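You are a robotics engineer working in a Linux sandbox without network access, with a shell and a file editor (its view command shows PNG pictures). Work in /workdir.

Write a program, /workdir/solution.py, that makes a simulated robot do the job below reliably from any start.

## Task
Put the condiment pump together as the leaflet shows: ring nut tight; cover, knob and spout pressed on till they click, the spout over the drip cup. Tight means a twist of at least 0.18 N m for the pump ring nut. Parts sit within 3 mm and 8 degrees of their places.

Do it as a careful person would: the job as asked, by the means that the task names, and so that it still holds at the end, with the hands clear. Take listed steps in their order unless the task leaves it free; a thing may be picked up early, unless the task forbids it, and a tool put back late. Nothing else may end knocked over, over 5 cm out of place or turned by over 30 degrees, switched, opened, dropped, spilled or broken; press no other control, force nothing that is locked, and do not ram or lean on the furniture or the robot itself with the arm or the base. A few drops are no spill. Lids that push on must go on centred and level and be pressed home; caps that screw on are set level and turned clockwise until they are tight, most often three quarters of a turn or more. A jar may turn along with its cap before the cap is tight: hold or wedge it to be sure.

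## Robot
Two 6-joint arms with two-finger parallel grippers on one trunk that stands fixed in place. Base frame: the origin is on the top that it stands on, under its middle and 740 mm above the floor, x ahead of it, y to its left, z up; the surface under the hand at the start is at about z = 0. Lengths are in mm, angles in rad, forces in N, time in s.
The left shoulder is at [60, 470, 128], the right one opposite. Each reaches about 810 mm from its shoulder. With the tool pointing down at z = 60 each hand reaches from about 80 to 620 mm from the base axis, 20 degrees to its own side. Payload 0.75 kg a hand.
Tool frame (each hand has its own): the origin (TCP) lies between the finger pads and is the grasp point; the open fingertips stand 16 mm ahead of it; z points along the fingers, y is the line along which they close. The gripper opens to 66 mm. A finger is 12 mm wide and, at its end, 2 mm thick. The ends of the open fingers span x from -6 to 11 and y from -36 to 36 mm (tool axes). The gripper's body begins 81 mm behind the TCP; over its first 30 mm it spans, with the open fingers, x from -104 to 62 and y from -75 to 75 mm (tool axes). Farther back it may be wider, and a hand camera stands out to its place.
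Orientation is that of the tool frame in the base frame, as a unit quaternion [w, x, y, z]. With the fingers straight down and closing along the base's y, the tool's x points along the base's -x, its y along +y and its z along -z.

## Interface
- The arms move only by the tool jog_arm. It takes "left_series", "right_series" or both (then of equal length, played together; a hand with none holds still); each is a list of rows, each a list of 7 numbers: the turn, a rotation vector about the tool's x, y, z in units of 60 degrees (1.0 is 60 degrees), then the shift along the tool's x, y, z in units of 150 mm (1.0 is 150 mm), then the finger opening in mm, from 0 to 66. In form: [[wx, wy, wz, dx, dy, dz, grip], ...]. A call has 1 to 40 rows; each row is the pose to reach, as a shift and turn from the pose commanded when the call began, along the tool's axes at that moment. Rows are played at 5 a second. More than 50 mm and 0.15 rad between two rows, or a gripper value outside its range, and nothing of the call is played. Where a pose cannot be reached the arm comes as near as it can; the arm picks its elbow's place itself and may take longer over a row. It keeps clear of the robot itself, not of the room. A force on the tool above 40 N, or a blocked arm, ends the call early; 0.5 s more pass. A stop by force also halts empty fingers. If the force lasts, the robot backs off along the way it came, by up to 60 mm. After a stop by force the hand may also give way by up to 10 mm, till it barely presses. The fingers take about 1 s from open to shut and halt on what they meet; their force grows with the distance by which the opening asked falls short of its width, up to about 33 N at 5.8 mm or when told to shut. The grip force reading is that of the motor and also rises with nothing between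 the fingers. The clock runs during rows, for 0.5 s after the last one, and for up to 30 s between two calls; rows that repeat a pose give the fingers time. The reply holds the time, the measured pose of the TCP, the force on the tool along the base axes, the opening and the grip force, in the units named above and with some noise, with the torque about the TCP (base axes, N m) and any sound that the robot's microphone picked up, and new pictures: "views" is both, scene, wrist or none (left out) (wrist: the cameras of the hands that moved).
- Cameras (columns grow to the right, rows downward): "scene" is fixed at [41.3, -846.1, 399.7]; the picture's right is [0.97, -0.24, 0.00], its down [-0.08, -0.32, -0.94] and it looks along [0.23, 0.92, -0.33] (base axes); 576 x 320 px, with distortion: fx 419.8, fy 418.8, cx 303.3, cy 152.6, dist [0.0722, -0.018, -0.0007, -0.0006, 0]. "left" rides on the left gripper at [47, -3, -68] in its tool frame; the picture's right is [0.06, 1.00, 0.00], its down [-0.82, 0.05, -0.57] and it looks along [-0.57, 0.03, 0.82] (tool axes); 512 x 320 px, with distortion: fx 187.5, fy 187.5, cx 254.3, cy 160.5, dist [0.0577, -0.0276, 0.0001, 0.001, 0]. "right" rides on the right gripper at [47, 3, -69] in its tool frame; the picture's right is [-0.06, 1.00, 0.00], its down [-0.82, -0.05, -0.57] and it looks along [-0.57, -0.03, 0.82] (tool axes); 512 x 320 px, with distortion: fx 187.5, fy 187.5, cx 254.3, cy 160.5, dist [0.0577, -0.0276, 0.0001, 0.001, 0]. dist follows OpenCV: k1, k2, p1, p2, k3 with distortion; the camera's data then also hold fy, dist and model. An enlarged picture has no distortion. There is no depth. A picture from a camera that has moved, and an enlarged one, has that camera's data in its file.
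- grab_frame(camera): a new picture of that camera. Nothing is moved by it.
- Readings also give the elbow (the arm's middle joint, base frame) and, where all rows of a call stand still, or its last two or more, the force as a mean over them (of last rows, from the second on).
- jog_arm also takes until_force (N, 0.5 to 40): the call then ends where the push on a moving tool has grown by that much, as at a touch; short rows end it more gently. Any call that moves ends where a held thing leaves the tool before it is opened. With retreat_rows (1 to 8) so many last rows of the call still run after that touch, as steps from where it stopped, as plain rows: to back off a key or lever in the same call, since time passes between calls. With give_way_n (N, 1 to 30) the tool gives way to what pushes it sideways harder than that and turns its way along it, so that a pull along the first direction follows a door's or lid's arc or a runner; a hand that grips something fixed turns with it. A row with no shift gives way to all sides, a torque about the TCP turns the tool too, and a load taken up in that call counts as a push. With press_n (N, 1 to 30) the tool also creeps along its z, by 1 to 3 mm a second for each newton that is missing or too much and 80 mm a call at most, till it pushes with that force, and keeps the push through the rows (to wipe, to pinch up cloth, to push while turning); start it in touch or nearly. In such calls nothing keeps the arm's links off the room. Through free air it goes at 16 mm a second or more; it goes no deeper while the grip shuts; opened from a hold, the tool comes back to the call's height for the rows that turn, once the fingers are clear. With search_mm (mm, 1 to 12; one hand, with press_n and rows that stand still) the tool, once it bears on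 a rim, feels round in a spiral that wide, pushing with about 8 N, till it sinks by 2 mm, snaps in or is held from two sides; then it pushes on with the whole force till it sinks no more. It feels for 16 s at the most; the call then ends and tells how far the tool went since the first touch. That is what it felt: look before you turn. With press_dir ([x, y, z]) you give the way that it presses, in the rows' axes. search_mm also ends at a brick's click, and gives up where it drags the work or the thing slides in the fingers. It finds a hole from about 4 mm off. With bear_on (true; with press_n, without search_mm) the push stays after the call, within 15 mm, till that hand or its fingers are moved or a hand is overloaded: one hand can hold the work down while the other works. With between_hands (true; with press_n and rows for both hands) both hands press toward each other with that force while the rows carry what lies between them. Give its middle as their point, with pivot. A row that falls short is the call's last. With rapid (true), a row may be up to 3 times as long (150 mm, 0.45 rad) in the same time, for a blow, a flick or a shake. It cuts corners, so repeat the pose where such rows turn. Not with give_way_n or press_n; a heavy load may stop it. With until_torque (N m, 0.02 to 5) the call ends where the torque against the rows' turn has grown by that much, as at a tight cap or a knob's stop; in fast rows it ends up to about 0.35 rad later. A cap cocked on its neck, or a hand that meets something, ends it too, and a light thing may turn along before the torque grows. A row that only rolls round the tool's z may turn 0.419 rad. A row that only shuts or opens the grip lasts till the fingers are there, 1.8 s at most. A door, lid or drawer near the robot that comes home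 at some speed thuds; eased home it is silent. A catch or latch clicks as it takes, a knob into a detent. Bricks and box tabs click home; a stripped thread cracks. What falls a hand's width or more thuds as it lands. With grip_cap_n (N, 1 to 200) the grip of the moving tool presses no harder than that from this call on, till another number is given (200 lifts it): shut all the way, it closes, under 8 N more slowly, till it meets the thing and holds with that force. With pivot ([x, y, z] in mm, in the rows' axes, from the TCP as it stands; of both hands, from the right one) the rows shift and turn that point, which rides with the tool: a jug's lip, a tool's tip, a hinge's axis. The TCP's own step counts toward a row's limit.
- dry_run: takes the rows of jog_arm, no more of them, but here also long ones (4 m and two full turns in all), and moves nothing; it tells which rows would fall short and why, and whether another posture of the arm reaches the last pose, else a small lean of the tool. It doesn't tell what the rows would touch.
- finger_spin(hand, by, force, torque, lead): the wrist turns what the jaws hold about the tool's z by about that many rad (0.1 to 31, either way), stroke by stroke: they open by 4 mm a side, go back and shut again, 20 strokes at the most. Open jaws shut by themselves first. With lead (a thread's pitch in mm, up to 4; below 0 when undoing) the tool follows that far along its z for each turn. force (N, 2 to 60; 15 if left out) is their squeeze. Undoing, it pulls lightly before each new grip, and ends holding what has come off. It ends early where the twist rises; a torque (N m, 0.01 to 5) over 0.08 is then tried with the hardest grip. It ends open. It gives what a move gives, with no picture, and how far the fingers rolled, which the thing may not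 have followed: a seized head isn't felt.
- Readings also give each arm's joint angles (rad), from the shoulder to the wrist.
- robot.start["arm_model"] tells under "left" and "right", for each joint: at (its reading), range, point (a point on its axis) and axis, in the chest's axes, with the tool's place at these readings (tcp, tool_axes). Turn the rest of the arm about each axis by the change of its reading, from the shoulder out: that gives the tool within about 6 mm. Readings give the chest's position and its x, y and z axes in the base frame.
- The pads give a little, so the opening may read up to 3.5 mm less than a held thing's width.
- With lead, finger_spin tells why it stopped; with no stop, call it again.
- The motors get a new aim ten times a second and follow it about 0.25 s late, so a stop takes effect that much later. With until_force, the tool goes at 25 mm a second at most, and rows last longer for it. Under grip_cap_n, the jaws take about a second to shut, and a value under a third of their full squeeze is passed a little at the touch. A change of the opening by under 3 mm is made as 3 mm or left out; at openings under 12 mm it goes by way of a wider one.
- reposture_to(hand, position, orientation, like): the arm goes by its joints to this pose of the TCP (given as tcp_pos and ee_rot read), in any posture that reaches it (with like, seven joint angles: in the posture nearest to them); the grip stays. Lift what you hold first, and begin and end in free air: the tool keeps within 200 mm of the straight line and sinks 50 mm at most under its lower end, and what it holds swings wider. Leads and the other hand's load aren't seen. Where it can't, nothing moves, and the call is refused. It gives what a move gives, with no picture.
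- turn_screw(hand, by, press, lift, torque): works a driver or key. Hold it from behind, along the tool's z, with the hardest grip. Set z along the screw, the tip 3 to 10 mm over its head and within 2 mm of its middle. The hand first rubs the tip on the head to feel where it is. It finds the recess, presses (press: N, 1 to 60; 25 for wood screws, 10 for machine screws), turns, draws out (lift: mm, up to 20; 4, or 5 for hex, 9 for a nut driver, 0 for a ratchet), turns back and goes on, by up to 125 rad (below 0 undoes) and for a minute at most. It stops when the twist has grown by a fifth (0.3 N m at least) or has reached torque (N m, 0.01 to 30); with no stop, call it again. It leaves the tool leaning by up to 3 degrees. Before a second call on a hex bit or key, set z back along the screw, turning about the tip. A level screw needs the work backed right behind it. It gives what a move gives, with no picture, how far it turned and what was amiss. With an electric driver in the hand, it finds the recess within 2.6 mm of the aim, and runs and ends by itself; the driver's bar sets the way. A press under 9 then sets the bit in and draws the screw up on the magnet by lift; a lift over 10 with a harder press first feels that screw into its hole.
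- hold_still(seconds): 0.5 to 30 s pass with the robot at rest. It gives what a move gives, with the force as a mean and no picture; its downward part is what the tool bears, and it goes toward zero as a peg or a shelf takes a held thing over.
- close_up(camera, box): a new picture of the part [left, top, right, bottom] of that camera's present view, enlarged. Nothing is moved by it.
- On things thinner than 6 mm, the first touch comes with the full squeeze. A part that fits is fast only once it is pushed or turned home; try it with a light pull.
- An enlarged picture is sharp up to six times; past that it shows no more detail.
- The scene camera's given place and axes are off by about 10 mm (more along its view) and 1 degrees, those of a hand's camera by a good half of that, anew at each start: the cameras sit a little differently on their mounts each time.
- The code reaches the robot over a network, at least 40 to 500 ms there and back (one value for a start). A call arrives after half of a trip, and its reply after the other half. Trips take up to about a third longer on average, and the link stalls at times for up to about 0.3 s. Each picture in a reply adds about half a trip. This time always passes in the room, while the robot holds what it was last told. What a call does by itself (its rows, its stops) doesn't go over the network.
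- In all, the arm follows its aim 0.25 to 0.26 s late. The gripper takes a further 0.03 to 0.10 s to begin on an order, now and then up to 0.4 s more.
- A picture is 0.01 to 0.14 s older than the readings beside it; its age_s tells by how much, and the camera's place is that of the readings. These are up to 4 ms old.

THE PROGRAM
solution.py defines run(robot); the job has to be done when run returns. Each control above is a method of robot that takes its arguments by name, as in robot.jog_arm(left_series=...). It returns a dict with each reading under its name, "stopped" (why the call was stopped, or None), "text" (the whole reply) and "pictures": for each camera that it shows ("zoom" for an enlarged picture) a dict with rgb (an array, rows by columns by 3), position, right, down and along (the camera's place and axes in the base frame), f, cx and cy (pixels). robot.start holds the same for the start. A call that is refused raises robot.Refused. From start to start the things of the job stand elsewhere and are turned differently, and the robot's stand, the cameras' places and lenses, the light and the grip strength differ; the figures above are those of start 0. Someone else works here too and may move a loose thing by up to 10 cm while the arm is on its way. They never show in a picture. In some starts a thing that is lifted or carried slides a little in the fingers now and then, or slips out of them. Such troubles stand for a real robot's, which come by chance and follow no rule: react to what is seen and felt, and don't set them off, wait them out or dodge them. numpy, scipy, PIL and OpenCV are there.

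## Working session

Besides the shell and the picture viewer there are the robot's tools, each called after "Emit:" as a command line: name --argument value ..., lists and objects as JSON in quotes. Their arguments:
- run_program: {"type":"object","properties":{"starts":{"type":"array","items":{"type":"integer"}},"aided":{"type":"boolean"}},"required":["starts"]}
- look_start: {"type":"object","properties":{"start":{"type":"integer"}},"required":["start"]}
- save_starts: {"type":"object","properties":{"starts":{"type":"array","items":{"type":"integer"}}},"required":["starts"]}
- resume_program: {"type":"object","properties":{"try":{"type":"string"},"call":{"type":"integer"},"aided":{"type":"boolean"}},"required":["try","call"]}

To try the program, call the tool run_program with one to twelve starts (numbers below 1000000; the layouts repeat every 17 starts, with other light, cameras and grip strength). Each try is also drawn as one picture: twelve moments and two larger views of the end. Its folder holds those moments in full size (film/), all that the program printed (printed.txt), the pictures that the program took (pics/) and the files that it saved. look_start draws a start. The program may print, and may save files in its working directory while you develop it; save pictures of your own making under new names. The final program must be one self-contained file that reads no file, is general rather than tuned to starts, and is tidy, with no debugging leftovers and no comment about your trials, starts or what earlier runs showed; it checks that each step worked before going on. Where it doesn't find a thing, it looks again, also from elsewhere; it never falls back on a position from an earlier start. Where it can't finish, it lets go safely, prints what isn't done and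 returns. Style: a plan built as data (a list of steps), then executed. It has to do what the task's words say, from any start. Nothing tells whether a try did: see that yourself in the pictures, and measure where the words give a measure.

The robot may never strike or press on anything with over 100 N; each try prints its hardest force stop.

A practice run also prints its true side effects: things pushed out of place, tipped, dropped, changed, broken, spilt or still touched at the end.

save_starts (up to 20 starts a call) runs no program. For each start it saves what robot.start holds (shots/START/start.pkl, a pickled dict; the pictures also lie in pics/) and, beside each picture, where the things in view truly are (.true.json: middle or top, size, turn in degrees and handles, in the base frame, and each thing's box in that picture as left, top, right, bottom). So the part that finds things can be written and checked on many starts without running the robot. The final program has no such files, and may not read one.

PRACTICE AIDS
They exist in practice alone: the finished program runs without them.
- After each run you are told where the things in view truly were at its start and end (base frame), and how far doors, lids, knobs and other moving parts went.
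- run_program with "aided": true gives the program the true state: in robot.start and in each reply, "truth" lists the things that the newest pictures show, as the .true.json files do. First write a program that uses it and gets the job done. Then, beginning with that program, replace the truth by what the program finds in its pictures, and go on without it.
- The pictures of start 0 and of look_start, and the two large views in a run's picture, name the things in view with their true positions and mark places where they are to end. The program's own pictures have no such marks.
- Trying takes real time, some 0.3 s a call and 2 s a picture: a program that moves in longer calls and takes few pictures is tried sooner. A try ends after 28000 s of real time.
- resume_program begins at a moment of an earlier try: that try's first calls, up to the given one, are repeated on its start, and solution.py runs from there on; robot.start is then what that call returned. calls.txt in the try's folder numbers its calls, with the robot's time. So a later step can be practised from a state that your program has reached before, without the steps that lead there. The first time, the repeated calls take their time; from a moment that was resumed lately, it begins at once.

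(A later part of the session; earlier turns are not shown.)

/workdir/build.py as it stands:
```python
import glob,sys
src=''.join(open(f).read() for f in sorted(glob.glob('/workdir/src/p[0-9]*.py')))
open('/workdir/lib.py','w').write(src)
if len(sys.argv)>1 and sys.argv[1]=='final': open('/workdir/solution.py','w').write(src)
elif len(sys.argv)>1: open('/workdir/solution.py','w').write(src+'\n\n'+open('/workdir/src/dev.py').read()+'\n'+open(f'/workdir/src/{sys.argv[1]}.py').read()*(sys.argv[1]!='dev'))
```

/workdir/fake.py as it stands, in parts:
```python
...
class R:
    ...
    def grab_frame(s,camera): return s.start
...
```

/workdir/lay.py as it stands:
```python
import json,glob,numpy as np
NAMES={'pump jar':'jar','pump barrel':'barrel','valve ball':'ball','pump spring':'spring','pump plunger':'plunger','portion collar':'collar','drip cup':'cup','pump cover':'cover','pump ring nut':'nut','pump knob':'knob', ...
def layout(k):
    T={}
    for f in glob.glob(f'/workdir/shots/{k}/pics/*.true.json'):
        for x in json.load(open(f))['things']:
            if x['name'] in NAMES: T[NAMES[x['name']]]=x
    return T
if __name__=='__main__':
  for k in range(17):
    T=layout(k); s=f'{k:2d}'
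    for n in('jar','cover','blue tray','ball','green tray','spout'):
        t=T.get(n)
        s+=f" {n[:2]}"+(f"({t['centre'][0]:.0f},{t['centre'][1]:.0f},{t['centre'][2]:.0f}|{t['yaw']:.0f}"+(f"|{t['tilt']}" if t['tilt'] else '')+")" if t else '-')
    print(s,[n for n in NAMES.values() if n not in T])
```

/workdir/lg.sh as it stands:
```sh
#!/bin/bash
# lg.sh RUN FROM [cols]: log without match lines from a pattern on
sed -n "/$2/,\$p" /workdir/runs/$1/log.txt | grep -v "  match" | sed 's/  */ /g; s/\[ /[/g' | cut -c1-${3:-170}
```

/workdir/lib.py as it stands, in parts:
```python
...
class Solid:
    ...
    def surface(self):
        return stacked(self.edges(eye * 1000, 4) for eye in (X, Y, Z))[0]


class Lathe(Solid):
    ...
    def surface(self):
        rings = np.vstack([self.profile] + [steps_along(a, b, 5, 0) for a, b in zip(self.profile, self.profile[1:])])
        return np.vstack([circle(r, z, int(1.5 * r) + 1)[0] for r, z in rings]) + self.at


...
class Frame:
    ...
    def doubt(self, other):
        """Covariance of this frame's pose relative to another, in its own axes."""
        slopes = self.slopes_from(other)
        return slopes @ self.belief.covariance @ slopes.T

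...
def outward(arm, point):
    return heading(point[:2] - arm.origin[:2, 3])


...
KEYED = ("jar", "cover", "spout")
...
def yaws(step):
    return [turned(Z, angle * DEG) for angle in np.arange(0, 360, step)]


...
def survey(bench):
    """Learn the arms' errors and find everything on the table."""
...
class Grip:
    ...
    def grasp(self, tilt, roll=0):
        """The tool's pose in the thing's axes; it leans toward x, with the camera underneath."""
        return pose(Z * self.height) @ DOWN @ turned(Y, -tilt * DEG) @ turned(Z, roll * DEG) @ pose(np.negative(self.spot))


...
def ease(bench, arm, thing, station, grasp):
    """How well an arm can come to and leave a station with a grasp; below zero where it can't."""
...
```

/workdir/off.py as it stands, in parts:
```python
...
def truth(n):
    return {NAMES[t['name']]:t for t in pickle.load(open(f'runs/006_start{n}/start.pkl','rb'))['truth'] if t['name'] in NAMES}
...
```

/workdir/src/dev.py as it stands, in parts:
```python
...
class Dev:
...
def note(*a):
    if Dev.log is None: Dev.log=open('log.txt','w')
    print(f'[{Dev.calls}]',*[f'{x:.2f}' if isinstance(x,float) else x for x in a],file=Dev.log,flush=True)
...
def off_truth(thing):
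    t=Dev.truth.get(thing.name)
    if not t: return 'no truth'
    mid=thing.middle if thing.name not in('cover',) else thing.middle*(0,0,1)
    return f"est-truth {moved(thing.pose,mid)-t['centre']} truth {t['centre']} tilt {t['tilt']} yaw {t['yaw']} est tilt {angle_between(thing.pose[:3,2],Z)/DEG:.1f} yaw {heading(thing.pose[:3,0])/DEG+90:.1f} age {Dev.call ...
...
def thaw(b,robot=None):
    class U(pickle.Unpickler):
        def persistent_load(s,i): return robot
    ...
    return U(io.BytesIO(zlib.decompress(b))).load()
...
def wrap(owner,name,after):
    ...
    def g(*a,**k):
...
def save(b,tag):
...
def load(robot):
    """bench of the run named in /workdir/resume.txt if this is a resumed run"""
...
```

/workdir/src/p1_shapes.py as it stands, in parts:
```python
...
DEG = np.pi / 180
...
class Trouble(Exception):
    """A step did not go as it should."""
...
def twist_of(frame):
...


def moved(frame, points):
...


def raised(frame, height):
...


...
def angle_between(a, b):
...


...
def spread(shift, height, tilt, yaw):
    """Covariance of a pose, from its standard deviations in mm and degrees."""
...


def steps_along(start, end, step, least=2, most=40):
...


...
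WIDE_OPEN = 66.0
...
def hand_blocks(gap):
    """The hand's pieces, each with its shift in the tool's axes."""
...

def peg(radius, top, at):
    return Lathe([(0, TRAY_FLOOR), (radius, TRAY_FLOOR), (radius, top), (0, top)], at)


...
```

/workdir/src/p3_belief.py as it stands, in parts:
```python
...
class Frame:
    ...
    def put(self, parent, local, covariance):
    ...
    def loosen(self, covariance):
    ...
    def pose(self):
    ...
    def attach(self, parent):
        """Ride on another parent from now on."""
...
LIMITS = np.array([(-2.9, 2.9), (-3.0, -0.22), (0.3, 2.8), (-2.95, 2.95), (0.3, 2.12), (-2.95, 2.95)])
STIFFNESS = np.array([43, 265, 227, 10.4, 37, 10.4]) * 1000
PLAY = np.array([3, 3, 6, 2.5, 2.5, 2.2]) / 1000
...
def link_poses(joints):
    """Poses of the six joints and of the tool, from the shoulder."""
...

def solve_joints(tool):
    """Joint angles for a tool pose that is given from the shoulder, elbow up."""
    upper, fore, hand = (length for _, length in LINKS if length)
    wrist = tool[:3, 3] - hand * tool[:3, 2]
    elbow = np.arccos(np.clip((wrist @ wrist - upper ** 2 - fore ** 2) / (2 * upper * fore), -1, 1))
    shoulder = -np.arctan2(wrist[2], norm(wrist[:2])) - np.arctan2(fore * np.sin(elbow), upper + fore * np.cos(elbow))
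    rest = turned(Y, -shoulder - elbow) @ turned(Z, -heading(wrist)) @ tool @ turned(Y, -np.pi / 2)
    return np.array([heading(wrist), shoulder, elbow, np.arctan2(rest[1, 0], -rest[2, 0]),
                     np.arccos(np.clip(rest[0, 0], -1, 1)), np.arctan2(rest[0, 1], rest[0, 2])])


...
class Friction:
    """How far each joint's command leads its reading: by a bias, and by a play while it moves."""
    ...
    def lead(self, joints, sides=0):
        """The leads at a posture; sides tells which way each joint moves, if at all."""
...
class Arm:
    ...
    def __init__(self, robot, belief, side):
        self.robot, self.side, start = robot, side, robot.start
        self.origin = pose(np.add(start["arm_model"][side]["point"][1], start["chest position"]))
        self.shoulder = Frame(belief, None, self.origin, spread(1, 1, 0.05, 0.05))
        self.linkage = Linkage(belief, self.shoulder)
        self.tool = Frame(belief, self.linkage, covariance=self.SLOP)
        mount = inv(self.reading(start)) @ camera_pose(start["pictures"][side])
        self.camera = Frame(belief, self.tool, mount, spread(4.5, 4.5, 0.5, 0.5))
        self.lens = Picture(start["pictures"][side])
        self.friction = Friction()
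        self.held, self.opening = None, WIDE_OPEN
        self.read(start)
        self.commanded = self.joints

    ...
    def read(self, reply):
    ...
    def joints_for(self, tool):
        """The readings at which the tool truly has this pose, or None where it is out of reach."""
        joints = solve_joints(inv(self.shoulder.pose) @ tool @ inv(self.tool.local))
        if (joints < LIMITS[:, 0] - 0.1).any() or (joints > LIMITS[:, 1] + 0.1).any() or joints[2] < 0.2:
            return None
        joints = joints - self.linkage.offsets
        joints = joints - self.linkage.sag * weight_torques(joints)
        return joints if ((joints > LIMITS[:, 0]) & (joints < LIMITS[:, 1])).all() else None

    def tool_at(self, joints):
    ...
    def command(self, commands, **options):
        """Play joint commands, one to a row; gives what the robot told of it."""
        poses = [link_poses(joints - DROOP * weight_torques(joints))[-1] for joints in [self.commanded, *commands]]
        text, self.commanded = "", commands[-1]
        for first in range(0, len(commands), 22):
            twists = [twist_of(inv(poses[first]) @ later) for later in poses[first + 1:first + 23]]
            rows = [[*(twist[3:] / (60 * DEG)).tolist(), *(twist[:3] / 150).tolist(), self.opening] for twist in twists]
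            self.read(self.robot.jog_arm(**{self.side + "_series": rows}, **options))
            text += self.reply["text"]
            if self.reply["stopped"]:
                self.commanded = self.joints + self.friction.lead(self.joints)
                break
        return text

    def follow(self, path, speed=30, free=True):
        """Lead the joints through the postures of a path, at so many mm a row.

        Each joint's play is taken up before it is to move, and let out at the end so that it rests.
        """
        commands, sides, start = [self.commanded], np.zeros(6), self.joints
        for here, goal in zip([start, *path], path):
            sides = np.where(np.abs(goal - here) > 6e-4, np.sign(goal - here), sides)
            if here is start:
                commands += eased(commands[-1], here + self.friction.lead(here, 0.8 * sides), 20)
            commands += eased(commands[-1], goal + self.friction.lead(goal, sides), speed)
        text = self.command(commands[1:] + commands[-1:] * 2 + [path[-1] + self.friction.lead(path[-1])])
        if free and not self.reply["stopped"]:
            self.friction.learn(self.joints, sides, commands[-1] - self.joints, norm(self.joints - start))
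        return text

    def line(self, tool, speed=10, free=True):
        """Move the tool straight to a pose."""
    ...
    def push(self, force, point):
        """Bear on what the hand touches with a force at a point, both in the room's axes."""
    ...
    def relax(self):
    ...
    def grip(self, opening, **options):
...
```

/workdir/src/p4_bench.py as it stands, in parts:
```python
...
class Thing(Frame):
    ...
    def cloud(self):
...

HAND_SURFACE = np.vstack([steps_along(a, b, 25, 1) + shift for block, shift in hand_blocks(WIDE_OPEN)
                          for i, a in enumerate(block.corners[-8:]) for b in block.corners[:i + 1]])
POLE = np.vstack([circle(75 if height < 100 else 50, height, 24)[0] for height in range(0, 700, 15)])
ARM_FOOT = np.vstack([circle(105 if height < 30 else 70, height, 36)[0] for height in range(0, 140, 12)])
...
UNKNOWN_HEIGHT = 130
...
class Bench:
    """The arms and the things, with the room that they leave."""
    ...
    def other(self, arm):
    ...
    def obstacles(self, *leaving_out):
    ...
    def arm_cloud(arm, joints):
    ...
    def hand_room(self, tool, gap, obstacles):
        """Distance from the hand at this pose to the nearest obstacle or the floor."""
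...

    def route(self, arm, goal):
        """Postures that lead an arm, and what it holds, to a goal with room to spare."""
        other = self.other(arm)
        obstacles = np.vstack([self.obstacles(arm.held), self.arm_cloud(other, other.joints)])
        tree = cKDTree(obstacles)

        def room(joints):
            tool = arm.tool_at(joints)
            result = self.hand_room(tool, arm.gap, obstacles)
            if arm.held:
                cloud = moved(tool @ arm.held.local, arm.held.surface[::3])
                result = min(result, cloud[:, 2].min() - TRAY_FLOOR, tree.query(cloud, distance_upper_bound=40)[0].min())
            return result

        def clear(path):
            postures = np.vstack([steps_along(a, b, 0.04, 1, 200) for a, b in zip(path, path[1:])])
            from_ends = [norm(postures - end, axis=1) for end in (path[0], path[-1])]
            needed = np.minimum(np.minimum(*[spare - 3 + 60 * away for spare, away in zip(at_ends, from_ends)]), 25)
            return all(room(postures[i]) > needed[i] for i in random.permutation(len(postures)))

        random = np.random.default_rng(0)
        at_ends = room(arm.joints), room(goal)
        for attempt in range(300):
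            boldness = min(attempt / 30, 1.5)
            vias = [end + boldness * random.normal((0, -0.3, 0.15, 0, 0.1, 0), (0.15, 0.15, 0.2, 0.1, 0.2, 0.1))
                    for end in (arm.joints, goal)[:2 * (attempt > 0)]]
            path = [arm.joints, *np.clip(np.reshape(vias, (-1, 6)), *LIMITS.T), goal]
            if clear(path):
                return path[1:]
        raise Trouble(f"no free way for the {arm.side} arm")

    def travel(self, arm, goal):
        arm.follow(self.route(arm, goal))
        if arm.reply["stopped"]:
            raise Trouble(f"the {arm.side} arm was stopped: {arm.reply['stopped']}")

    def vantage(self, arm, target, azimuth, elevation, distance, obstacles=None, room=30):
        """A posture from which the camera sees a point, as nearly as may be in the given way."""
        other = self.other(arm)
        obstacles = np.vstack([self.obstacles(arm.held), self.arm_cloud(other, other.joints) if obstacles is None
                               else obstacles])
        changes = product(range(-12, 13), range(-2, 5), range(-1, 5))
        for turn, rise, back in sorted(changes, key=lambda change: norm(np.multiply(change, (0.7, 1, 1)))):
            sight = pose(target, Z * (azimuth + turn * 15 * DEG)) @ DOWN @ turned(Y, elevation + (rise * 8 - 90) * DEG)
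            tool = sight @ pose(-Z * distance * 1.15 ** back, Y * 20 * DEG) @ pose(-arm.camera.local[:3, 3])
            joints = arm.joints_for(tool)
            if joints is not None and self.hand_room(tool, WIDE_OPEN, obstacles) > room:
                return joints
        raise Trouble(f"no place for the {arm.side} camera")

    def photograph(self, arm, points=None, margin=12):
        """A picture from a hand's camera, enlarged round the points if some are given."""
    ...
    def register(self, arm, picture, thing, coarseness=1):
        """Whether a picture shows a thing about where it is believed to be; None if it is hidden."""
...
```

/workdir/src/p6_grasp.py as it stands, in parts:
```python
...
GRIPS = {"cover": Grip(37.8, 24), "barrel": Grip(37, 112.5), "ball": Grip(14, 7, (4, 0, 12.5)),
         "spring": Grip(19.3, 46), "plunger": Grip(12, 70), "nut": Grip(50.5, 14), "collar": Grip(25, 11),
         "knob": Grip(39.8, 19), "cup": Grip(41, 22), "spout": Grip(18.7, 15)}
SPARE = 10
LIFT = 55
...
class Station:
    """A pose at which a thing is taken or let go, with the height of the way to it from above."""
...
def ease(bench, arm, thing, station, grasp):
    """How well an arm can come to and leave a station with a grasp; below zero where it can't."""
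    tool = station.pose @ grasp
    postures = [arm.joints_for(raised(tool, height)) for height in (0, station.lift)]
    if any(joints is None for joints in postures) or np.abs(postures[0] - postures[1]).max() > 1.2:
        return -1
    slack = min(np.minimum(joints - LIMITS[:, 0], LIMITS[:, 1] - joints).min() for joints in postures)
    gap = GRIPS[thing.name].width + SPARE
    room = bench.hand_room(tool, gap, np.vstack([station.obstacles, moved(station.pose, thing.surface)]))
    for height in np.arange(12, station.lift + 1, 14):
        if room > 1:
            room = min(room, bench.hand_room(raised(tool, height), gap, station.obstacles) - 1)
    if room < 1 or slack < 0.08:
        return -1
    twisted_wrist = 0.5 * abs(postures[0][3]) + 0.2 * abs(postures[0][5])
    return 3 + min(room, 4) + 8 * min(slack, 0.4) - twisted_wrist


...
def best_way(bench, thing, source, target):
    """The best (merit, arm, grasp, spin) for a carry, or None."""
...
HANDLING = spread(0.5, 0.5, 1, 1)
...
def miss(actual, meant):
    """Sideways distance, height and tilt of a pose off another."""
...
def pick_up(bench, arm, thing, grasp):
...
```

```bash
cd /workdir && python3 - <<'E'
import re
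def sub(f,a,b,n=1):
    s=open(f).read(); assert a in s,(f,a); open(f,'w').write(s.replace(a,b) if n==0 else s.replace(a,b,n))
p1,p3,p4,p6='src/p1_shapes.py','src/p3_belief.py','src/p4_bench.py','src/p6_grasp.py'
hs='''HAND_SURFACE = np.vstack([steps_along(a, b, 25, 1) + shift for block, shift in hand_blocks(WIDE_OPEN)
                          for i, a in enumerate(block.corners[-8:]) for b in block.corners[:i + 1]])
'''
sub(p4,hs,'')
sub(p1,'''def peg(radius''',hs+'\n\ndef peg(radius')
sub(p3,'''def solve_joints(tool):''','''def own_room(joints):
    """Room between a hand and the foot or upper part of its own arm, as the robot reckons it."""
    links = link_poses(joints)
    hand, elbow = moved(links[-1], HAND_SURFACE[::2]), links[2][:3, 3]
    from_foot = np.hypot(np.maximum(np.hypot(hand[:, 0], hand[:, 1]) - 93, 0), np.maximum(hand[:, 2] + 71, 0))
    from_arm = norm(hand - np.clip(hand @ elbow / (elbow @ elbow), 0, 1)[:, None] * elbow, axis=1)
    return min(from_foot.min() - 24, from_arm.min() - 34)


def solve_joints(tool):''')
sub(p3,'''        self.friction = Friction()
''','''        self.friction = Friction()
        self.limits = LIMITS.copy()
        self.limits[0] = np.sort(np.array([-INWARD, LIMITS[0, 1]]) * np.sign(self.origin[1, 3]))
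''')
sub(p3,'STIFFNESS =','INWARD = 1.34\nSTIFFNESS =')
sub(p3,'''        return joints if ((joints > LIMITS[:, 0]) & (joints < LIMITS[:, 1])).all() else None
''','''        return joints if self.slack(joints) > 0 and own_room(joints) > 0 else None

    def slack(self, joints):
        """How far the nearest joint is from an end of its range."""
        return np.minimum(joints - self.limits[:, 0], self.limits[:, 1] - joints).min()
''')
sub(p3,'''            if self.reply["stopped"]:
                self.commanded = self.joints + self.friction.lead(self.joints)
                break
''','''            if self.reply["stopped"] or "out of reach" in text:
                self.commanded = self.joints + self.friction.lead(self.joints)
                raise Trouble(f"the {self.side} arm was stopped: {self.reply['stopped'] or 'out of reach'}")
''')
sub(p3,'if free and not self.reply["stopped"]:','if free:')
sub(p4,'''        arm.follow(self.route(arm, goal))
        if arm.reply["stopped"]:
            raise Trouble(f"the {arm.side} arm was stopped: {arm.reply['stopped']}")
''','''        arm.follow(self.route(arm, goal))
''')
sub(p4,'result = self.hand_room(tool, arm.gap, obstacles)\n','result = min(self.hand_room(tool, arm.gap, obstacles), own_room(joints) + 10)\n')
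sub(p4,'''        random = np.random.default_rng(0)
        at_ends''','''        random = np.random.default_rng(0)
        overheads = [self.overhead(arm, joints) for joints in (arm.joints, goal)]
        at_ends''')
sub(p4,'''                    for end in (arm.joints, goal)[:2 * (attempt > 0)]]
            path = [arm.joints, *np.clip(np.reshape(vias, (-1, 6)), *LIMITS.T), goal]
''','''                    for end in overheads]
            path = [arm.joints, *np.clip(vias, *arm.limits.T), goal]
''')
sub(p4,'''    def route(self, arm, goal):''','''    def overhead(self, arm, joints):
        """The posture over another at which the hand and its load pass above all things, or nearly."""
        tool = arm.tool_at(joints)
        lowest = moved(tool, np.vstack([HAND_SURFACE] + [moved(thing.local, thing.surface) for thing in [arm.held] if thing]))
        tops = [thing.cloud[:, 2].max() for thing in self.known if thing is not arm.held]
        for rise in np.arange(max(tops + [UNKNOWN_HEIGHT]) + 20 - lowest[:, 2].min(), 0, -20):
            higher = arm.joints_for(raised(tool, rise))
            if higher is not None and np.abs(higher - joints).max() < 1.2:
                return higher
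        return joints

    def route(self, arm, goal):''')
sub(p4,'if joints is not None and self.hand_room(tool, WIDE_OPEN, obstacles) > room:','if joints is not None and min(self.hand_room(tool, WIDE_OPEN, obstacles), own_room(joints) + 10) > room:')
sub(p6,'slack = min(np.minimum(joints - LIMITS[:, 0], LIMITS[:, 1] - joints).min() for joints in postures)','slack = min(min(arm.slack(joints), 0.05 + own_room(joints) / 100) for joints in postures)')
sub(p6,'slack < 0.08','slack < 0.05')
E
cat > src/p7_fit.py <<'E'


# ---------------------------------------------------------------- putting a part on

@dataclass(frozen=True)
class Gate:
    """A point of a mate that a part must get past, and the height on the part that meets it."""
    mate: str
    point: tuple
    height: float = 0


@dataclass(frozen=True)
class Step:
    """A part goes through gates to its seat on a base; the hand lets go so far above that seat."""
    part: str
    gates: tuple
    base: str
    seat: tuple
    finish: callable
    drop: float = 0


HOVER = 14


class Fitting:
    """One go at a step, with an arm that works and one that watches."""

    def __init__(self, bench, step):
        self.bench, self.step = bench, step
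        self.part, self.base, self.jar = (bench.things[name] for name in (step.part, step.base, "jar"))
        self.arm = self.watcher = None
        self.spin = np.eye(4)

    def upright(self, point):
        """The part's pose when its foot is at a point."""
        result = self.jar.pose @ self.spin
        result[:3, 3] = point
        return result

    @property
    def seat(self):
        return self.upright(moved(self.base.pose, self.step.seat))

    def entry(self, gate):
        return self.upright(moved(self.bench.things[gate.mate].pose, gate.point) - Z * gate.height)

    @property
    def station(self):
        end = raised(self.seat, self.step.drop)
        lift = self.entry(self.step.gates[0])[2, 3] + HOVER - end[2, 3]
        return Station(end, max(lift, 30), self.bench.obstacles(self.part))

    def tool_for(self, part_pose):
        return part_pose @ inv(self.part.local)

    def move(self, part_pose, speed=10, free=True):
        self.arm.line(self.tool_for(part_pose), speed, free)

    def look(self, slip=0.1):
        """Let both cameras see the part and its mates."""
        if self.arm.held:
            loosen(self.part, slip * HANDLING)
        mates = [self.bench.things[name] for name in dict.fromkeys(gate.mate for gate in self.step.gates)]
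        points = np.vstack([mate.cloud for mate in mates])
        mouth = self.entry(self.step.gates[0])[:3, 3]
        points = np.vstack([points[(points[:, 2] > mouth[2] - 30) & (norm(points - mouth, axis=1) < 65)], self.part.cloud])
        seen = set()
        for arm in (self.arm, self.watcher):
            picture = self.bench.photograph(arm, points)
            seen |= {thing for thing in (*mates, self.part) if self.bench.register(arm, picture, thing)}
        return seen

    def post_watcher(self, tools):
        """Bring the idle arm to where it sees the place from the side and is out of the way."""
        clouds = [self.bench.arm_cloud(self.arm, joints) for joints in
                  [self.arm.joints, *(self.arm.joints_for(tool) for tool in tools)] if joints is not None]
        mouth = self.entry(self.step.gates[0])[:3, 3] + 5 * Z
        self.bench.travel(self.watcher, self.bench.vantage(self.watcher, mouth, outward(self.watcher, mouth), 25 * DEG, 220,
                                                           np.vstack(clouds)))

    def fetch(self):
        source = Station(self.part.pose, LIFT, self.bench.obstacles(self.part))
        way = best_way(self.bench, self.part, source, self.station)
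        if way is None:
            raise Trouble(f"no grasp takes the {self.part.name} to its place")
        _, self.arm, grasp, self.spin = way
        self.watcher = self.bench.other(self.arm)
        tool = self.station.pose @ grasp
        self.post_watcher([source.pose @ grasp, tool, raised(tool, self.station.lift)])
        pick_up(self.bench, self.arm, self.part, grasp)

    def approach(self):
        first = self.step.gates[0]
        self.bench.travel(self.arm, self.arm.joints_for(self.tool_for(raised(self.entry(first), HOVER))))
        self.look(10)
        self.move(raised(self.entry(first), 7))
        self.look(1)

    def steer(self, aim, within):
        for _ in range(8):
            aside, above, tilt = miss(self.part.pose, aim)
            if aside < within and abs(above) < 2 and tilt < 1 * DEG:
                return
            self.move(aim)

    def pass_gate(self, gate):
        """Lower the part past a gate; where it lands on the rim, lift it and try anew."""
        for _ in range(12):
            self.steer(raised(self.entry(gate), 4), 1.0)
            self.move(raised(self.entry(gate), -6), 3, False)
            self.look()
            if miss(self.part.pose, self.entry(gate))[1] < -2.5:
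                return
        raise Trouble(f"the {self.part.name} does not go past the {gate.mate}")

    def lower(self):
        for _ in range(4):
            self.move(self.station.pose, 5, False)
            self.look()
            if miss(self.part.pose, self.station.pose)[1] < 1.5:
                return

    def let_go(self):
        self.arm.relax()
        self.arm.grip(GRIPS[self.part.name].width + SPARE)
        self.arm.held = None
        self.part.attach(self.base)
        self.arm.line(raised(self.arm.tool.pose, max(self.station.lift - self.step.drop, 30)), free=False)
E
cat > src/x4.py <<'E'
PLAN=[Step("cover",(Gate("jar",(0,0,112)),),"jar",(0,0,102.8),'press'),
 Step("barrel",(Gate("cover",(0,0,32.2)),),"cover",(0,0,-72.8),'',1),
 Step("ball",(Gate("barrel",(0,0,115)),),"barrel",(0,0,5),'',112),
 Step("spring",(Gate("barrel",(0,0,115)),),"barrel",(0,0,19),'',62),
 Step("plunger",(Gate("barrel",(0,0,115)),),"barrel",(0,0,72),'',1),
]
def rel(f,txt=''):
    t=Dev.truth.get(f.part.name,{}); note('REL',txt,f.part.name,twist_of(inv(f.seat)@f.part.pose)*[1,1,1,57.3,57.3,57.3],t.get('foot_top_z'),t.get('tilt'),'age',Dev.calls-t.get('call',0),'jarz',f.jar.pose[2,3])
wrap(Fitting,'look',lambda r,f,*a: rel(f,str([t.name for t in r])))
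@guarded
def run(robot):
    b,tag=load(robot)
    if b is None:
        b=Bench(robot); survey(b); save(b,'survey'); tag='survey'
        for t in b.things.values(): note('FOUND',t.name,off_truth(t))
    names=['survey']+[s.part for s in PLAN]
    for step in PLAN[names.index(tag):]:
        f=Fitting(b,step); note('STEP',step.part); f.fetch(); note('plan',f.arm.side,'tilt',angle_between(f.arm.tool.pose[:3,2],-Z)/DEG); f.approach()
        if step.part=='ball': f.steer(f.station.pose,1.2); f.look()
        else:
            for g in step.gates: f.pass_gate(g)
            f.lower()
        if step.finish=='press':
            for force in (8,12,16,20):
                t=f.arm.push(-Z*force,f.part.centre)
                if 'heard' in t: break
            f.look()
        f.let_go()
        f.part.put(f.base,inv(f.base.pose)@f.seat,spread(.5,1 if step.part!='plunger' else 8,.5,.5 if step.part in KEYED else .01))
        f.look(); robot.grab_frame(camera='scene'); rel(f,'end')
        save(b,step.part)
E
python3 build.py x4 && python3 -c "import solution"
```

```text
(no output)
```

Emit:
run_program --starts '[6,4]' --aided true

```text
start 6: the program ran to its end; ended at 464 s after 243 calls; force stops 0; side effects: none; picture: runs/022_start6/film.png
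truly, at the start (base frame, mm): pump jar middle [339.0, 11.0, 56.0], turned -58.0 degrees; pump barrel middle [352.0, 331.0, 62.0], turned 121.0 degrees; valve ball middle [267.0, 443.0, 11.0], turned 54.0 degrees; pump spring middle [353.0, 278.0, 32.0], turned -39.0 degrees; pump plunger middle [382.0, -220.0, 49.0], turned 90.0 degrees; portion collar middle [312.0, -220.0, 12.0], turned 90.0 degrees; drip cup middle [309.0, -278.0, 19.0], turned 44.0 degrees; pump cover middle [223.0, 270.0, 20.0], turned 118.0 degrees; pump ring nut middle [237.0, -220.0, 17.0], turned -90.0 degrees; pump knob middle [74.0, -274.0, 14.0], turned 50.0 degrees; pump spout middle [344.0, -369.0, 30.0], turned -110.0 degrees; green drying tray middle [327.0, -295.0, 8.0], turned -90.0 degrees; condiment pump leaflet middle [597.0, 10.0, 133.0], turned -90.0 degrees; blue drying tray middle [327.0, 315.0, 15.0], turned -90.0 degrees
truly, at the end (base frame, mm): pump jar middle [339.0, 11.0, 56.0], turned -58.0 degrees; pump barrel middle [370.0, 29.0, 90.0], turned 62.0 degrees; valve ball middle [267.0, 443.0, 11.0], turned 54.0 degrees; pump spring middle [353.0, 278.0, 32.0], turned -39.0 degrees; pump plunger middle [382.0, -220.0, 49.0], turned 90.0 degrees; portion collar middle [312.0, -220.0, 12.0], turned 90.0 degrees; drip cup middle [309.0, -278.0, 19.0], turned 44.0 degrees; pump cover middle [369.0, 29.0, 121.0], turned -57.0 degrees; pump ring nut middle [237.0, -220.0, 17.0], turned -90.0 degrees; pump knob middle [74.0, -274.0, 14.0], turned 50.0 degrees; pump spout middle [344.0, -369.0, 30.0], turned -110.0 degrees; condiment pump leaflet middle [597.0, 10.0, 133.0], turned -90.0 degrees; green drying tray middle [327.0, -295.0, 8.0], turned -90.0 degrees;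 blue drying tray middle [327.0, 315.0, 15.0], turned -90.0 degrees
EXC Trouble('no grasp takes the ball to its place')
end 243 221

start 4: the program ran to its end; ended at 454 s after 252 calls; force stops 0; side effects: none; picture: runs/022_start4/film.png
truly, at the start (base frame, mm): pump jar middle [337.0, -45.0, 56.0], turned -79.0 degrees; pump barrel middle [451.0, 316.0, 62.0], turned 5.0 degrees; valve ball middle [204.0, 390.0, 11.0], turned -145.0 degrees; pump spring middle [287.0, 435.0, 32.0], turned 30.0 degrees; pump plunger middle [382.0, -220.0, 49.0], turned 90.0 degrees; portion collar middle [294.0, -261.0, 12.0], turned -153.0 degrees; drip cup middle [447.0, -402.0, 19.0], turned -31.0 degrees; pump cover middle [219.0, 290.0, 20.0], turned -90.0 degrees; pump ring nut middle [240.0, -196.0, 17.0], turned -48.0 degrees; pump knob middle [207.0, -327.0, 18.0], turned -2.0 degrees; pump spout middle [344.0, -369.0, 30.0], turned -110.0 degrees; condiment pump leaflet middle [597.0, 10.0, 133.0], turned -90.0 degrees; green drying tray middle [327.0, -295.0, 8.0], turned -90.0 degrees; blue drying tray middle [327.0, 315.0, 15.0], turned -90.0 degrees
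truly, at the end (base frame, mm): pump jar middle [337.0, -45.0, 56.0], turned -79.0 degrees; pump barrel middle [371.0, -40.0, 90.0], turned -9.0 degrees; valve ball middle [204.0, 390.0, 11.0], turned -145.0 degrees; pump spring middle [287.0, 435.0, 32.0], turned 30.0 degrees; pump plunger middle [382.0, -220.0, 49.0], turned 90.0 degrees; portion collar middle [294.0, -261.0, 12.0], turned -153.0 degrees; drip cup middle [447.0, -402.0, 19.0], turned -31.0 degrees; pump cover middle [371.0, -39.0, 121.0], turned -79.0 degrees; pump ring nut middle [240.0, -196.0, 17.0], turned -48.0 degrees; pump knob middle [207.0, -327.0, 18.0], turned -2.0 degrees; pump spout middle [344.0, -369.0, 30.0], turned -110.0 degrees; green drying tray middle [327.0, -295.0, 8.0], turned -90.0 degrees; condiment pump leaflet middle [597.0, 10.0, 133.0], turned -90.0 degrees; blue drying tray middle [327.0, 315.0, 15.0], turned -90.0 degrees
EXC Trouble('no grasp takes the ball to its place')
end 252 224
```

```bash
cd /workdir; ./lg.sh 022_start6 "STEP barrel" 150 | grep -v "^ " | cut -c1-150 | head -60; grep SAVED runs/022_start*/log.txt
```

```text
[202] STEP barrel
[203] travel r [293. -92. 237.] q [1.03 -1.54 1.73 -0.02 0.59 0.05] err [0. 3. 0. 3. 3. -1.]
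[204] grip l 47.00 -> 47.50 0.10
[206] travel l [348. 332. 187.] q [-0.64 -1.77 2. 0.4 0.93 -0.8 ] err [1. -11. -3. -1. 6. -1.]
[207] line l to [348.8 331.2 182.7] err [0.14 -1.25 0.9 ] rot [0.41 -0.02 0.25] F [-0.4 0.1 -0.9] gap 47.50
[209] line l to [348.7 331.2 149.6] err [0.4 -0.77 -0.62] rot [0.09 0.17 0.14] F [-2.5 1.6 -1.6] gap 47.50
[211] line l to [348.7 331.2 149.6] err [0.65 -0.61 -0.43] rot [0.18 -0.03 -0.16] F [0.2 -1.9 -0.9] gap 47.50
[213] line l to [348.7 331.2 127.6] err [0.06 0.12 0.35] rot [0.01 0.02 -0.41] F [-1.5 1.3 -1. ] gap 47.50
[215] grip l 0.00 -> 36.50 32.70
[217] line l to [348.3 331.1 140.2] err [-0.37 -0.62 -0.66] rot [0.07 0.01 0.14] F [3.4 -2.9 -2.1] gap 36.50
[218] line l to [348. 330.5 157.5] err [0.09 -0.07 -1.16] rot [-0.05 0.13 0.08] F [3.1 -3.3 0.9] gap 36.50
[219] line l to [348.1 330.4 181.4] err [-0.95 0.28 -3.65] rot [-0.18 0.6 0.02] F [0.7 0.7 -4.6] gap 36.50
[220] plan left tilt 29.27
[222] travel l [367. 34. 272.] q [-0.95 -1.1 0.95 -0.02 1.2 0.1 ] err [1. -3. 17. -1. -9. 0.]
[224] REL ['cover', 'barrel'] barrel [-0.98 -0.42 113.5 -0.06 0.31 0.05] [148.0, 263.0] 0 age 0 jarz 1.62
[225] line l to [367.1 32.9 269.3] err [0.88 -0.29 2.82] rot [-0.39 -0.14 -0.17] F [-5.1 7.1 -5.4] gap 36.50
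[227] REL ['cover', 'barrel'] barrel [1.68 1.09 113.83 0.32 -0.23 0.35] [148.0, 263.0] 0 age 0 jarz 1.62
[228] line l to [367.1 33.2 266.6] err [0.34 -0.89 -0.28] rot [-0.21 0.08 0.15] F [1. -1.9 -0.1] gap 36.50
[229] line l to [367.1 33.2 256.6] err [1.14 -0.66 -2.92] rot [-0.18 0.28 -0.17] F [4. -3.7 -0.9] gap 36.50
[231] REL ['cover', 'barrel'] barrel [0.72 0.85 95.69 0.09 0.28 0.23] [130.0, 245.0] 0 age 0 jarz 1.64
[234] line l to [366.9 32.8 158.5] err [0.8 -0.5 -0.34] rot [-0.1 0.4 -0.02] F [-1.3 1.2 -1.5] gap 36.50
[236] REL ['cover', 'barrel'] barrel [-0.03 0.64 1.58 0.04 0.2 0.06] [34.0, 149.0] 0 age 0 jarz 1.63
[237] push l [0. 0. 0.] tcp [367.57 32.61 160.97] F [-4.92 6.55 -3.73] T [-0.07 -0.15 0.01] lag [-1. -1. -4. 0. -3. 2.]
[238] grip l 47.00 -> 47.50 0.10
[240] line l to [368.3 31.5 279.9] err [0.08 -0.39 1.2 ] rot [-0.26 0.09 0.06] F [3.1 -2.4 1.2] gap 47.50
[242] REL ['cover', 'barrel'] barrel [0.02 0.05 0.18 -0.13 0.26 -0. ] [32.0, 147.0] 0 age 0 jarz 1.63
[243] REL end barrel [0.02 0.05 0.18 -0.13 0.26 -0. ] [32.0, 147.0] 0 age 0 jarz 1.63
[243] SAVED barrel 243
[243] STEP ball
[243] Traceback (most recent call last):
soldev.Trouble: no grasp takes the ball to its place

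runs/022_start4/log.txt:[141] SAVED survey 141
runs/022_start4/log.txt:[205] SAVED cover 205
runs/022_start4/log.txt:[252] SAVED barrel 252
runs/022_start6/log.txt:[140] SAVED survey 140
runs/022_start6/log.txt:[202] SAVED cover 202
runs/022_start6/log.txt:[243] SAVED barrel 243
```

View /workdir/runs/022_start6/film.png

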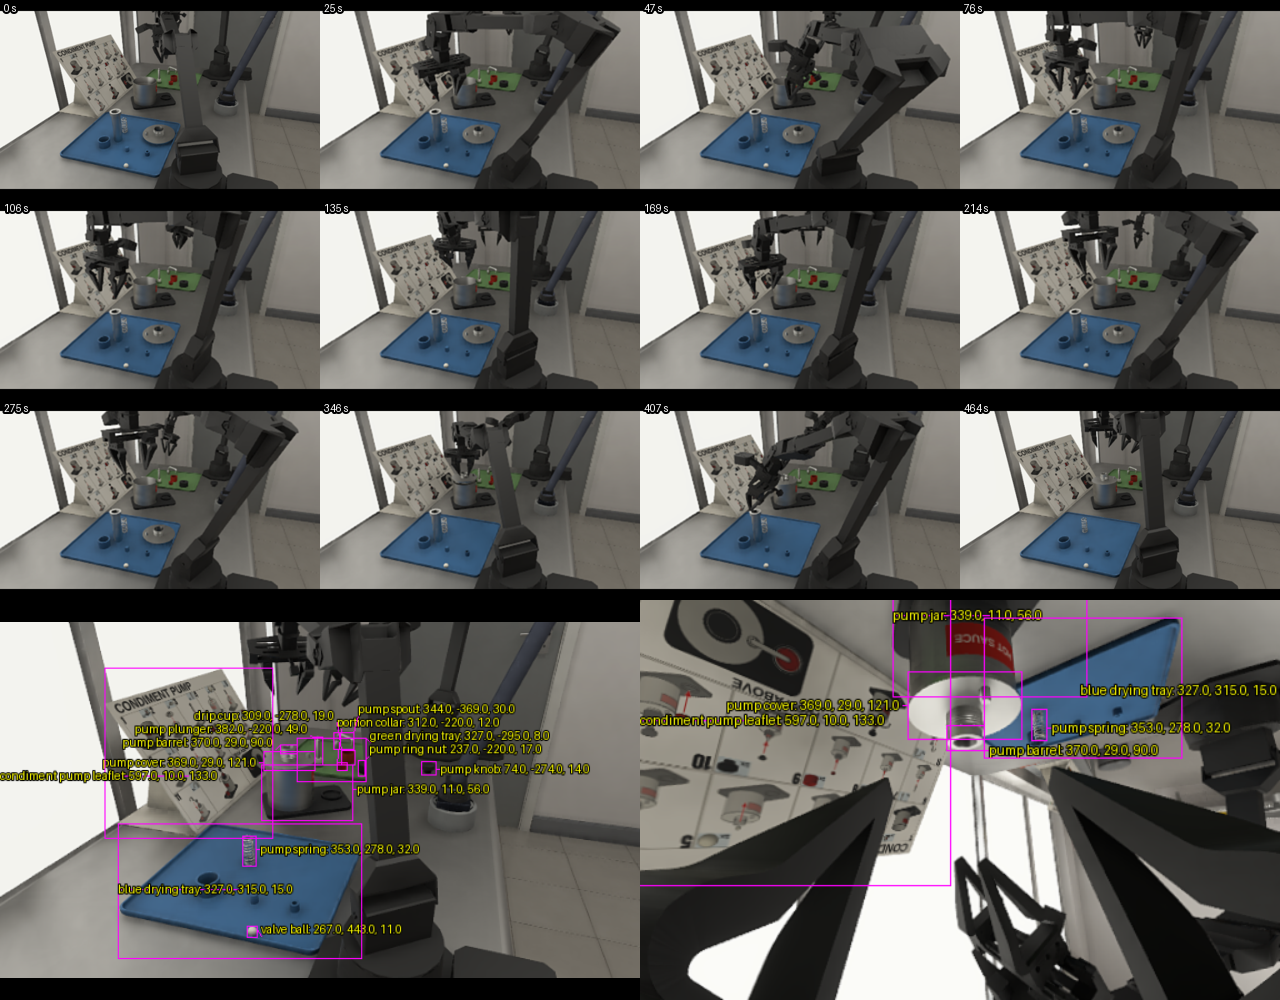

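```bash
cd /workdir && cat > st.py <<'E'
"""offline: load a saved bench"""
from on import *
def state(run,tag): 
    b,c,tr=thaw(open(f'/workdir/runs/{run}/state_{tag}.pkl','rb').read()); Dev.truth=tr; return b
E
cat > /tmp/a.py <<'E'
import sys; sys.path.insert(0,'/workdir')
from st import *
b=state('022_start6','barrel'); th=b.things['ball']; print(th.pose, np.sqrt(np.diag(th.doubt(None))))
f=Fitting(b,Step("ball",(Gate("barrel",(0,0,115)),),"barrel",(0,0,5),'',112))
src=Station(th.pose,LIFT,b.obstacles(th)); arm=b.arms[0]
print(th.surface.min(0),th.surface.max(0))
for tilt in (0,10,20,30):
    print(tilt,[round(ease(b,arm,th,s,t@GRIPS['ball'].grasp(tilt))) for s in (src,) for t in yaws(15)],[round(ease(b,arm,th,f.station,t@GRIPS['ball'].grasp(tilt))) for t in yaws(15)])
    print([round(b.hand_room(src.pose@t@GRIPS['ball'].grasp(tilt),24,src.obstacles),1) for t in yaws(30)])
E
python3 /tmp/a.py
```

```text
[[  1.    -0.     0.   267.99]
 [  0.     1.     0.   443.44]
 [ -0.    -0.     1.     2.69]
 [  0.     0.     0.     1.  ]] [1.35 1.   1.61 0.   0.   0.  ]
[-7. -7.  0.] [ 7.  7. 14.]
0 [-1, -1, -1, -1, -1, -1, -1, -1, -1, -1, -1, -1, -1, -1, -1, -1, -1, -1, 7, -1, -1, -1, -1, -1] [-1, -1, -1, -1, -1, -1, -1, -1, -1, -1, -1, -1, -1, -1, -1, -1, -1, -1, -1, -1, -1, -1, -1, -1]
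[np.float64(0.9), np.float64(-1.7), np.float64(-1.6), np.float64(-0.2), np.float64(-1.7), np.float64(-1.6), np.float64(0.9), np.float64(-1.7), np.float64(-1.6), np.float64(1.1), np.float64(-1.7), np.float64(-1.6)]
10 [-1, -1, -1, -1, -1, -1, -1, -1, -1, -1, -1, -1, -1, -1, -1, -1, -1, -1, -1, -1, -1, -1, -1, -1] [-1, -1, 8, 9, 9, 10, 10, 10, 9, 9, 8, 7, -1, -1, -1, -1, -1, -1, -1, -1, -1, -1, -1, -1]
[np.float64(0.9), np.float64(-1.7), np.float64(-1.6), np.float64(-0.2), np.float64(-1.7), np.float64(-1.6), np.float64(0.9), np.float64(-1.7), np.float64(-1.6), np.float64(0.6), np.float64(-1.7), np.float64(-1.6)]
20 [-1, -1, -1, -1, -1, -1, -1, -1, -1, -1, -1, -1, -1, -1, -1, -1, -1, -1, -1, -1, -1, -1, -1, -1] [-1, 7, 9, 9, 9, 9, 9, 9, 9, 8, 8, 8, -1, -1, -1, -1, -1, -1, -1, -1, -1, -1, -1, -1]
[np.float64(0.7), np.float64(-1.7), np.float64(-1.5), np.float64(-0.0), np.float64(-1.7), np.float64(-1.6), np.float64(0.7), np.float64(-1.7), np.float64(-1.5), np.float64(-0.0), np.float64(-1.7), np.float64(-1.6)]
30 [-1, -1, -1, -1, -1, -1, -1, -1, -1, -1, -1, -1, -1, -1, -1, -1, -1, -1, -1, -1, -1, -1, -1, -1] [-1, 8, 9, 9, 9, 9, 10, 9, 8, 7, 7, 7, 6, -1, -1, -1, -1, -1, -1, -1, -1, -1, -1, -1]
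[np.float64(0.2), np.float64(-1.7), np.float64(-1.5), np.float64(0.1), np.float64(-1.7), np.float64(-1.6), np.float64(0.2), np.float64(-1.6), np.float64(-1.5), np.float64(-0.9), np.float64(-1.7), np.float64(-1.6)]
```

```bash
cd /workdir && python3 - <<'E'
from lay import layout
for k in range(17):
    T=layout(k); b=T.get('ball'); t=T['blue tray']['centre']
    print(k, b and (b['centre'], [b['centre'][0]-t[0], b['centre'][1]-t[1]]), t, T['blue tray']['yaw'])
E
grep -h "REL" runs/022_start6/log.txt | head -3 | cut -c1-200; grep -h "FOUND" runs/022_start[46]/log.txt | sed 's/  */ /g' | cut -c1-110; ls runs/022_start6/ov | grep -E "ball|jar" | tr '\n' ' '
```

```text
0 None [327.0, 315.0, 15.0] -90.0
1 ([137.0, 137.0, 7.0], [-190.0, -128.0]) [327.0, 265.0, 15.0] -90.0
2 ([138.0, 314.0, 7.0], [-189.0, -1.0]) [327.0, 315.0, 15.0] -90.0
3 None [327.0, 315.0, 15.0] -90.0
4 ([204.0, 390.0, 11.0], [-123.0, 75.0]) [327.0, 315.0, 15.0] -90.0
5 ([234.0, 441.0, 11.0], [-93.0, 126.0]) [327.0, 315.0, 15.0] -90.0
6 ([267.0, 443.0, 11.0], [-60.0, 128.0]) [327.0, 315.0, 15.0] -90.0
7 ([229.0, 471.0, 11.0], [-98.0, 106.0]) [327.0, 365.0, 15.0] -90.0
8 ([236.0, 429.0, 11.0], [-91.0, 114.0]) [327.0, 315.0, 15.0] -90.0
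9 ([144.0, 177.0, 7.0], [-183.0, -88.0]) [327.0, 265.0, 15.0] -90.0
10 ([175.0, 177.0, 19.0], [-152.0, -138.0]) [327.0, 315.0, 15.0] -90.0
11 None [327.0, 315.0, 15.0] -90.0
12 None [327.0, 365.0, 15.0] -90.0
13 ([246.0, 444.0, 11.0], [-81.0, 129.0]) [327.0, 315.0, 15.0] -90.0
14 ([135.0, 360.0, 7.0], [-192.0, 45.0]) [327.0, 315.0, 15.0] -90.0
15 None [327.0, 315.0, 15.0] -90.0
16 None [327.0, 315.0, 15.0] -90.0
[166] REL ['jar', 'cover'] cover [-0.63 -0.54 14.55 -1.1   0.07 -1.06] [116.0, 150.0] 1 age 0 jarz 1.63
[169] REL ['jar', 'cover'] cover [-0.26  0.67 15.8  -0.18  0.02 -0.04] [118.0, 151.0] 0 age 0 jarz 1.61
[178] REL ['jar', 'cover'] cover [ 0.3  -0.22  3.67  0.12 -0.03  0.28] [106.0, 139.0] 0 age 0 jarz 1.59
[141] FOUND blue tray est-truth [-0.83 0.74 1.99] truth [327.0, 315.0, 15.0] tilt 0 yaw -90.0 est tilt 0.0 yaw
[141] FOUND green tray est-truth [ 2.43 -1.42 2.02] truth [327.0, -295.0, 8.0] tilt 0 yaw -90.0 est tilt 0.0 y
[141] FOUND jar est-truth [3.33 0.56 7.52] truth [337.0, -45.0, 56.0] tilt 0 yaw -79.0 est tilt 0.4 yaw -78.8 
[141] FOUND cover est-truth [-0.45 -0.3 -2.15] truth [219.0, 290.0, 20.0] tilt 0 yaw -90.0 est tilt 0.2 yaw -8
[141] FOUND barrel est-truth [-0.58 1.91 1.13] truth [451.0, 316.0, 62.0] tilt 0 yaw 5.0 est tilt 0.3 yaw 90.0
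[141] FOUND ball est-truth [-1.73 0.11 -1.34] truth [204.0, 390.0, 11.0] tilt 0 yaw -145.0 est tilt 0.0 yaw 90
[141] FOUND spring est-truth [-3.05 0.81 0.84] truth [287.0, 435.0, 32.0] tilt 0 yaw 30.0 est tilt 0.6 yaw 89.
[141] FOUND plunger est-truth [4.15 1.27 2.35] truth [382.0, -220.0, 49.0] tilt 0 yaw 90.0 est tilt 0.6 yaw 90
[141] FOUND nut est-truth [3.19 0.17 0.08] truth [240.0, -196.0, 17.0] tilt 0 yaw -48.0 est tilt 0.4 yaw 90.1 
[141] FOUND collar est-truth [3.79 0.4 0.82] truth [294.0, -261.0, 12.0] tilt 0 yaw -153.0 est tilt 0.3 yaw 90
[141] FOUND knob est-truth [2.54 0.11 0.68] truth [207.0, -327.0, 18.0] tilt 0 yaw -2.0 est tilt 0.1 yaw 90.0 
[141] FOUND cup est-truth [3.96 0.92 1.55] truth [447.0, -402.0, 19.0] tilt 0 yaw -31.0 est tilt 0.5 yaw 90.1 
[141] FOUND spout est-truth [ 3.31 -0.41 2.58] truth [344.0, -369.0, 30.0] tilt 9 yaw -110.0 est tilt 8.9 yaw 
[140] FOUND blue tray est-truth [-1.08 0.23 2. ] truth [327.0, 315.0, 15.0] tilt 0 yaw -90.0 est tilt 0.0 yaw 
[140] FOUND green tray est-truth [-0.65 3.28 1.95] truth [327.0, -295.0, 8.0] tilt 0 yaw -90.0 est tilt 0.0 ya
[140] FOUND jar est-truth [-0.05 0.24 7.4 ] truth [339.0, 11.0, 56.0] tilt 0 yaw -58.0 est tilt 0.3 yaw -58.7 
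[140] FOUND cover est-truth [-0.37 -0.26 -1.99] truth [223.0, 270.0, 20.0] tilt 0 yaw 118.0 est tilt 0.2 yaw 1
[140] FOUND barrel est-truth [-0.51 0.38 0.86] truth [352.0, 331.0, 62.0] tilt 0 yaw 121.0 est tilt 0.3 yaw 90
[140] FOUND ball est-truth [ 0.76 0.08 -1.88] truth [267.0, 443.0, 11.0] tilt 0 yaw 54.0 est tilt 0.0 yaw 90.0
[140] FOUND spring est-truth [-0.13 0.4 0.42] truth [353.0, 278.0, 32.0] tilt 0 yaw -39.0 est tilt 0.3 yaw 90.
[140] FOUND plunger est-truth [-0.29 2.65 3.88] truth [382.0, -220.0, 49.0] tilt 0 yaw 90.0 est tilt 1.2 yaw 9
[140] FOUND nut est-truth [-1.17 4.21 3.31] truth [237.0, -220.0, 17.0] tilt 0 yaw -90.0 est tilt 0.7 yaw 90.1
[140] FOUND collar est-truth [-0.48 4.09 3.54] truth [312.0, -220.0, 12.0] tilt 0 yaw 90.0 est tilt 0.7 yaw 89
[140] FOUND knob est-truth [-2.22 5.53 3.61] truth [74.0, -274.0, 14.0] tilt 0 yaw 50.0 est tilt 0.4 yaw 90.2 
[140] FOUND cup est-truth [3.31 5.04 5.08] truth [309.0, -278.0, 19.0] tilt 0 yaw 44.0 est tilt 1.2 yaw 89.8 a
[140] FOUND spout est-truth [1.16 2.64 4.9 ] truth [344.0, -369.0, 30.0] tilt 9 yaw -110.0 est tilt 9.2 yaw 24
0033_l_jar.jpg 0034_l_jar.jpg 0035_l_jar.jpg 0036_l_jar.jpg 0037_l_jar.jpg 0038_l_jar.jpg 0039_l_jar.jpg 0040_l_jar.jpg 0041_l_jar.jpg 0042_l_jar.jpg 0043_l_jar.jpg 0044_l_jar.jpg 0045_l_jar.jpg 0046_l_jar.jpg 0047_l_jar.jpg 0048_l_jar.jpg 0049_l_jar.jpg 0050_l_jar.jpg 0051_l_jar.jpg 0052_l_jar.jpg 0053_l_jar.jpg 0054_l_jar.jpg 0055_l_jar.jpg 0056_l_jar.jpg 0057_l_jar.jpg 0058_l_jar.jpg 0059_l_jar.jpg 0060_l_jar.jpg 0061_l_jar.jpg 0062_l_jar.jpg 0063_l_jar.jpg 0064_l_jar.jpg 0065_l_jar.jpg 0066_l_jar.jpg 0067_l_jar.jpg 0095_l_ball.jpg 0096_l_ball.jpg 0097_l_ball.jpg 0098_l_ball.jpg 0099_l_ball.jpg 0100_l_ball.jpg 0101_l_ball.jpg 0102_l_ball.jpg 0103_l_ball.jpg 0104_l_ball.jpg 0105_l_ball.jpg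 0106_l_ball.jpg 0107_l_ball.jpg 0108_l_ball.jpg 0109_l_ball.jpg 0110_l_ball.jpg 0111_r_jar.jpg 0112_r_jar.jpg 0265_l_jar.jpg 0267_r_jar.jpg 0269_l_jar.jpg 0271_r_jar.jpg 0273_l_jar.jpg 0275_r_jar.jpg 0277_l_jar.jpg 0279_r_jar.jpg 0281_l_jar.jpg 0283_r_jar.jpg 0285_l_jar.jpg 0287_r_jar.jpg 0289_l_jar.jpg 0291_r_jar.jpg 0293_l_jar.jpg 0295_r_jar.jpg 0297_l_jar.jpg 0299_r_jar.jpg 
```

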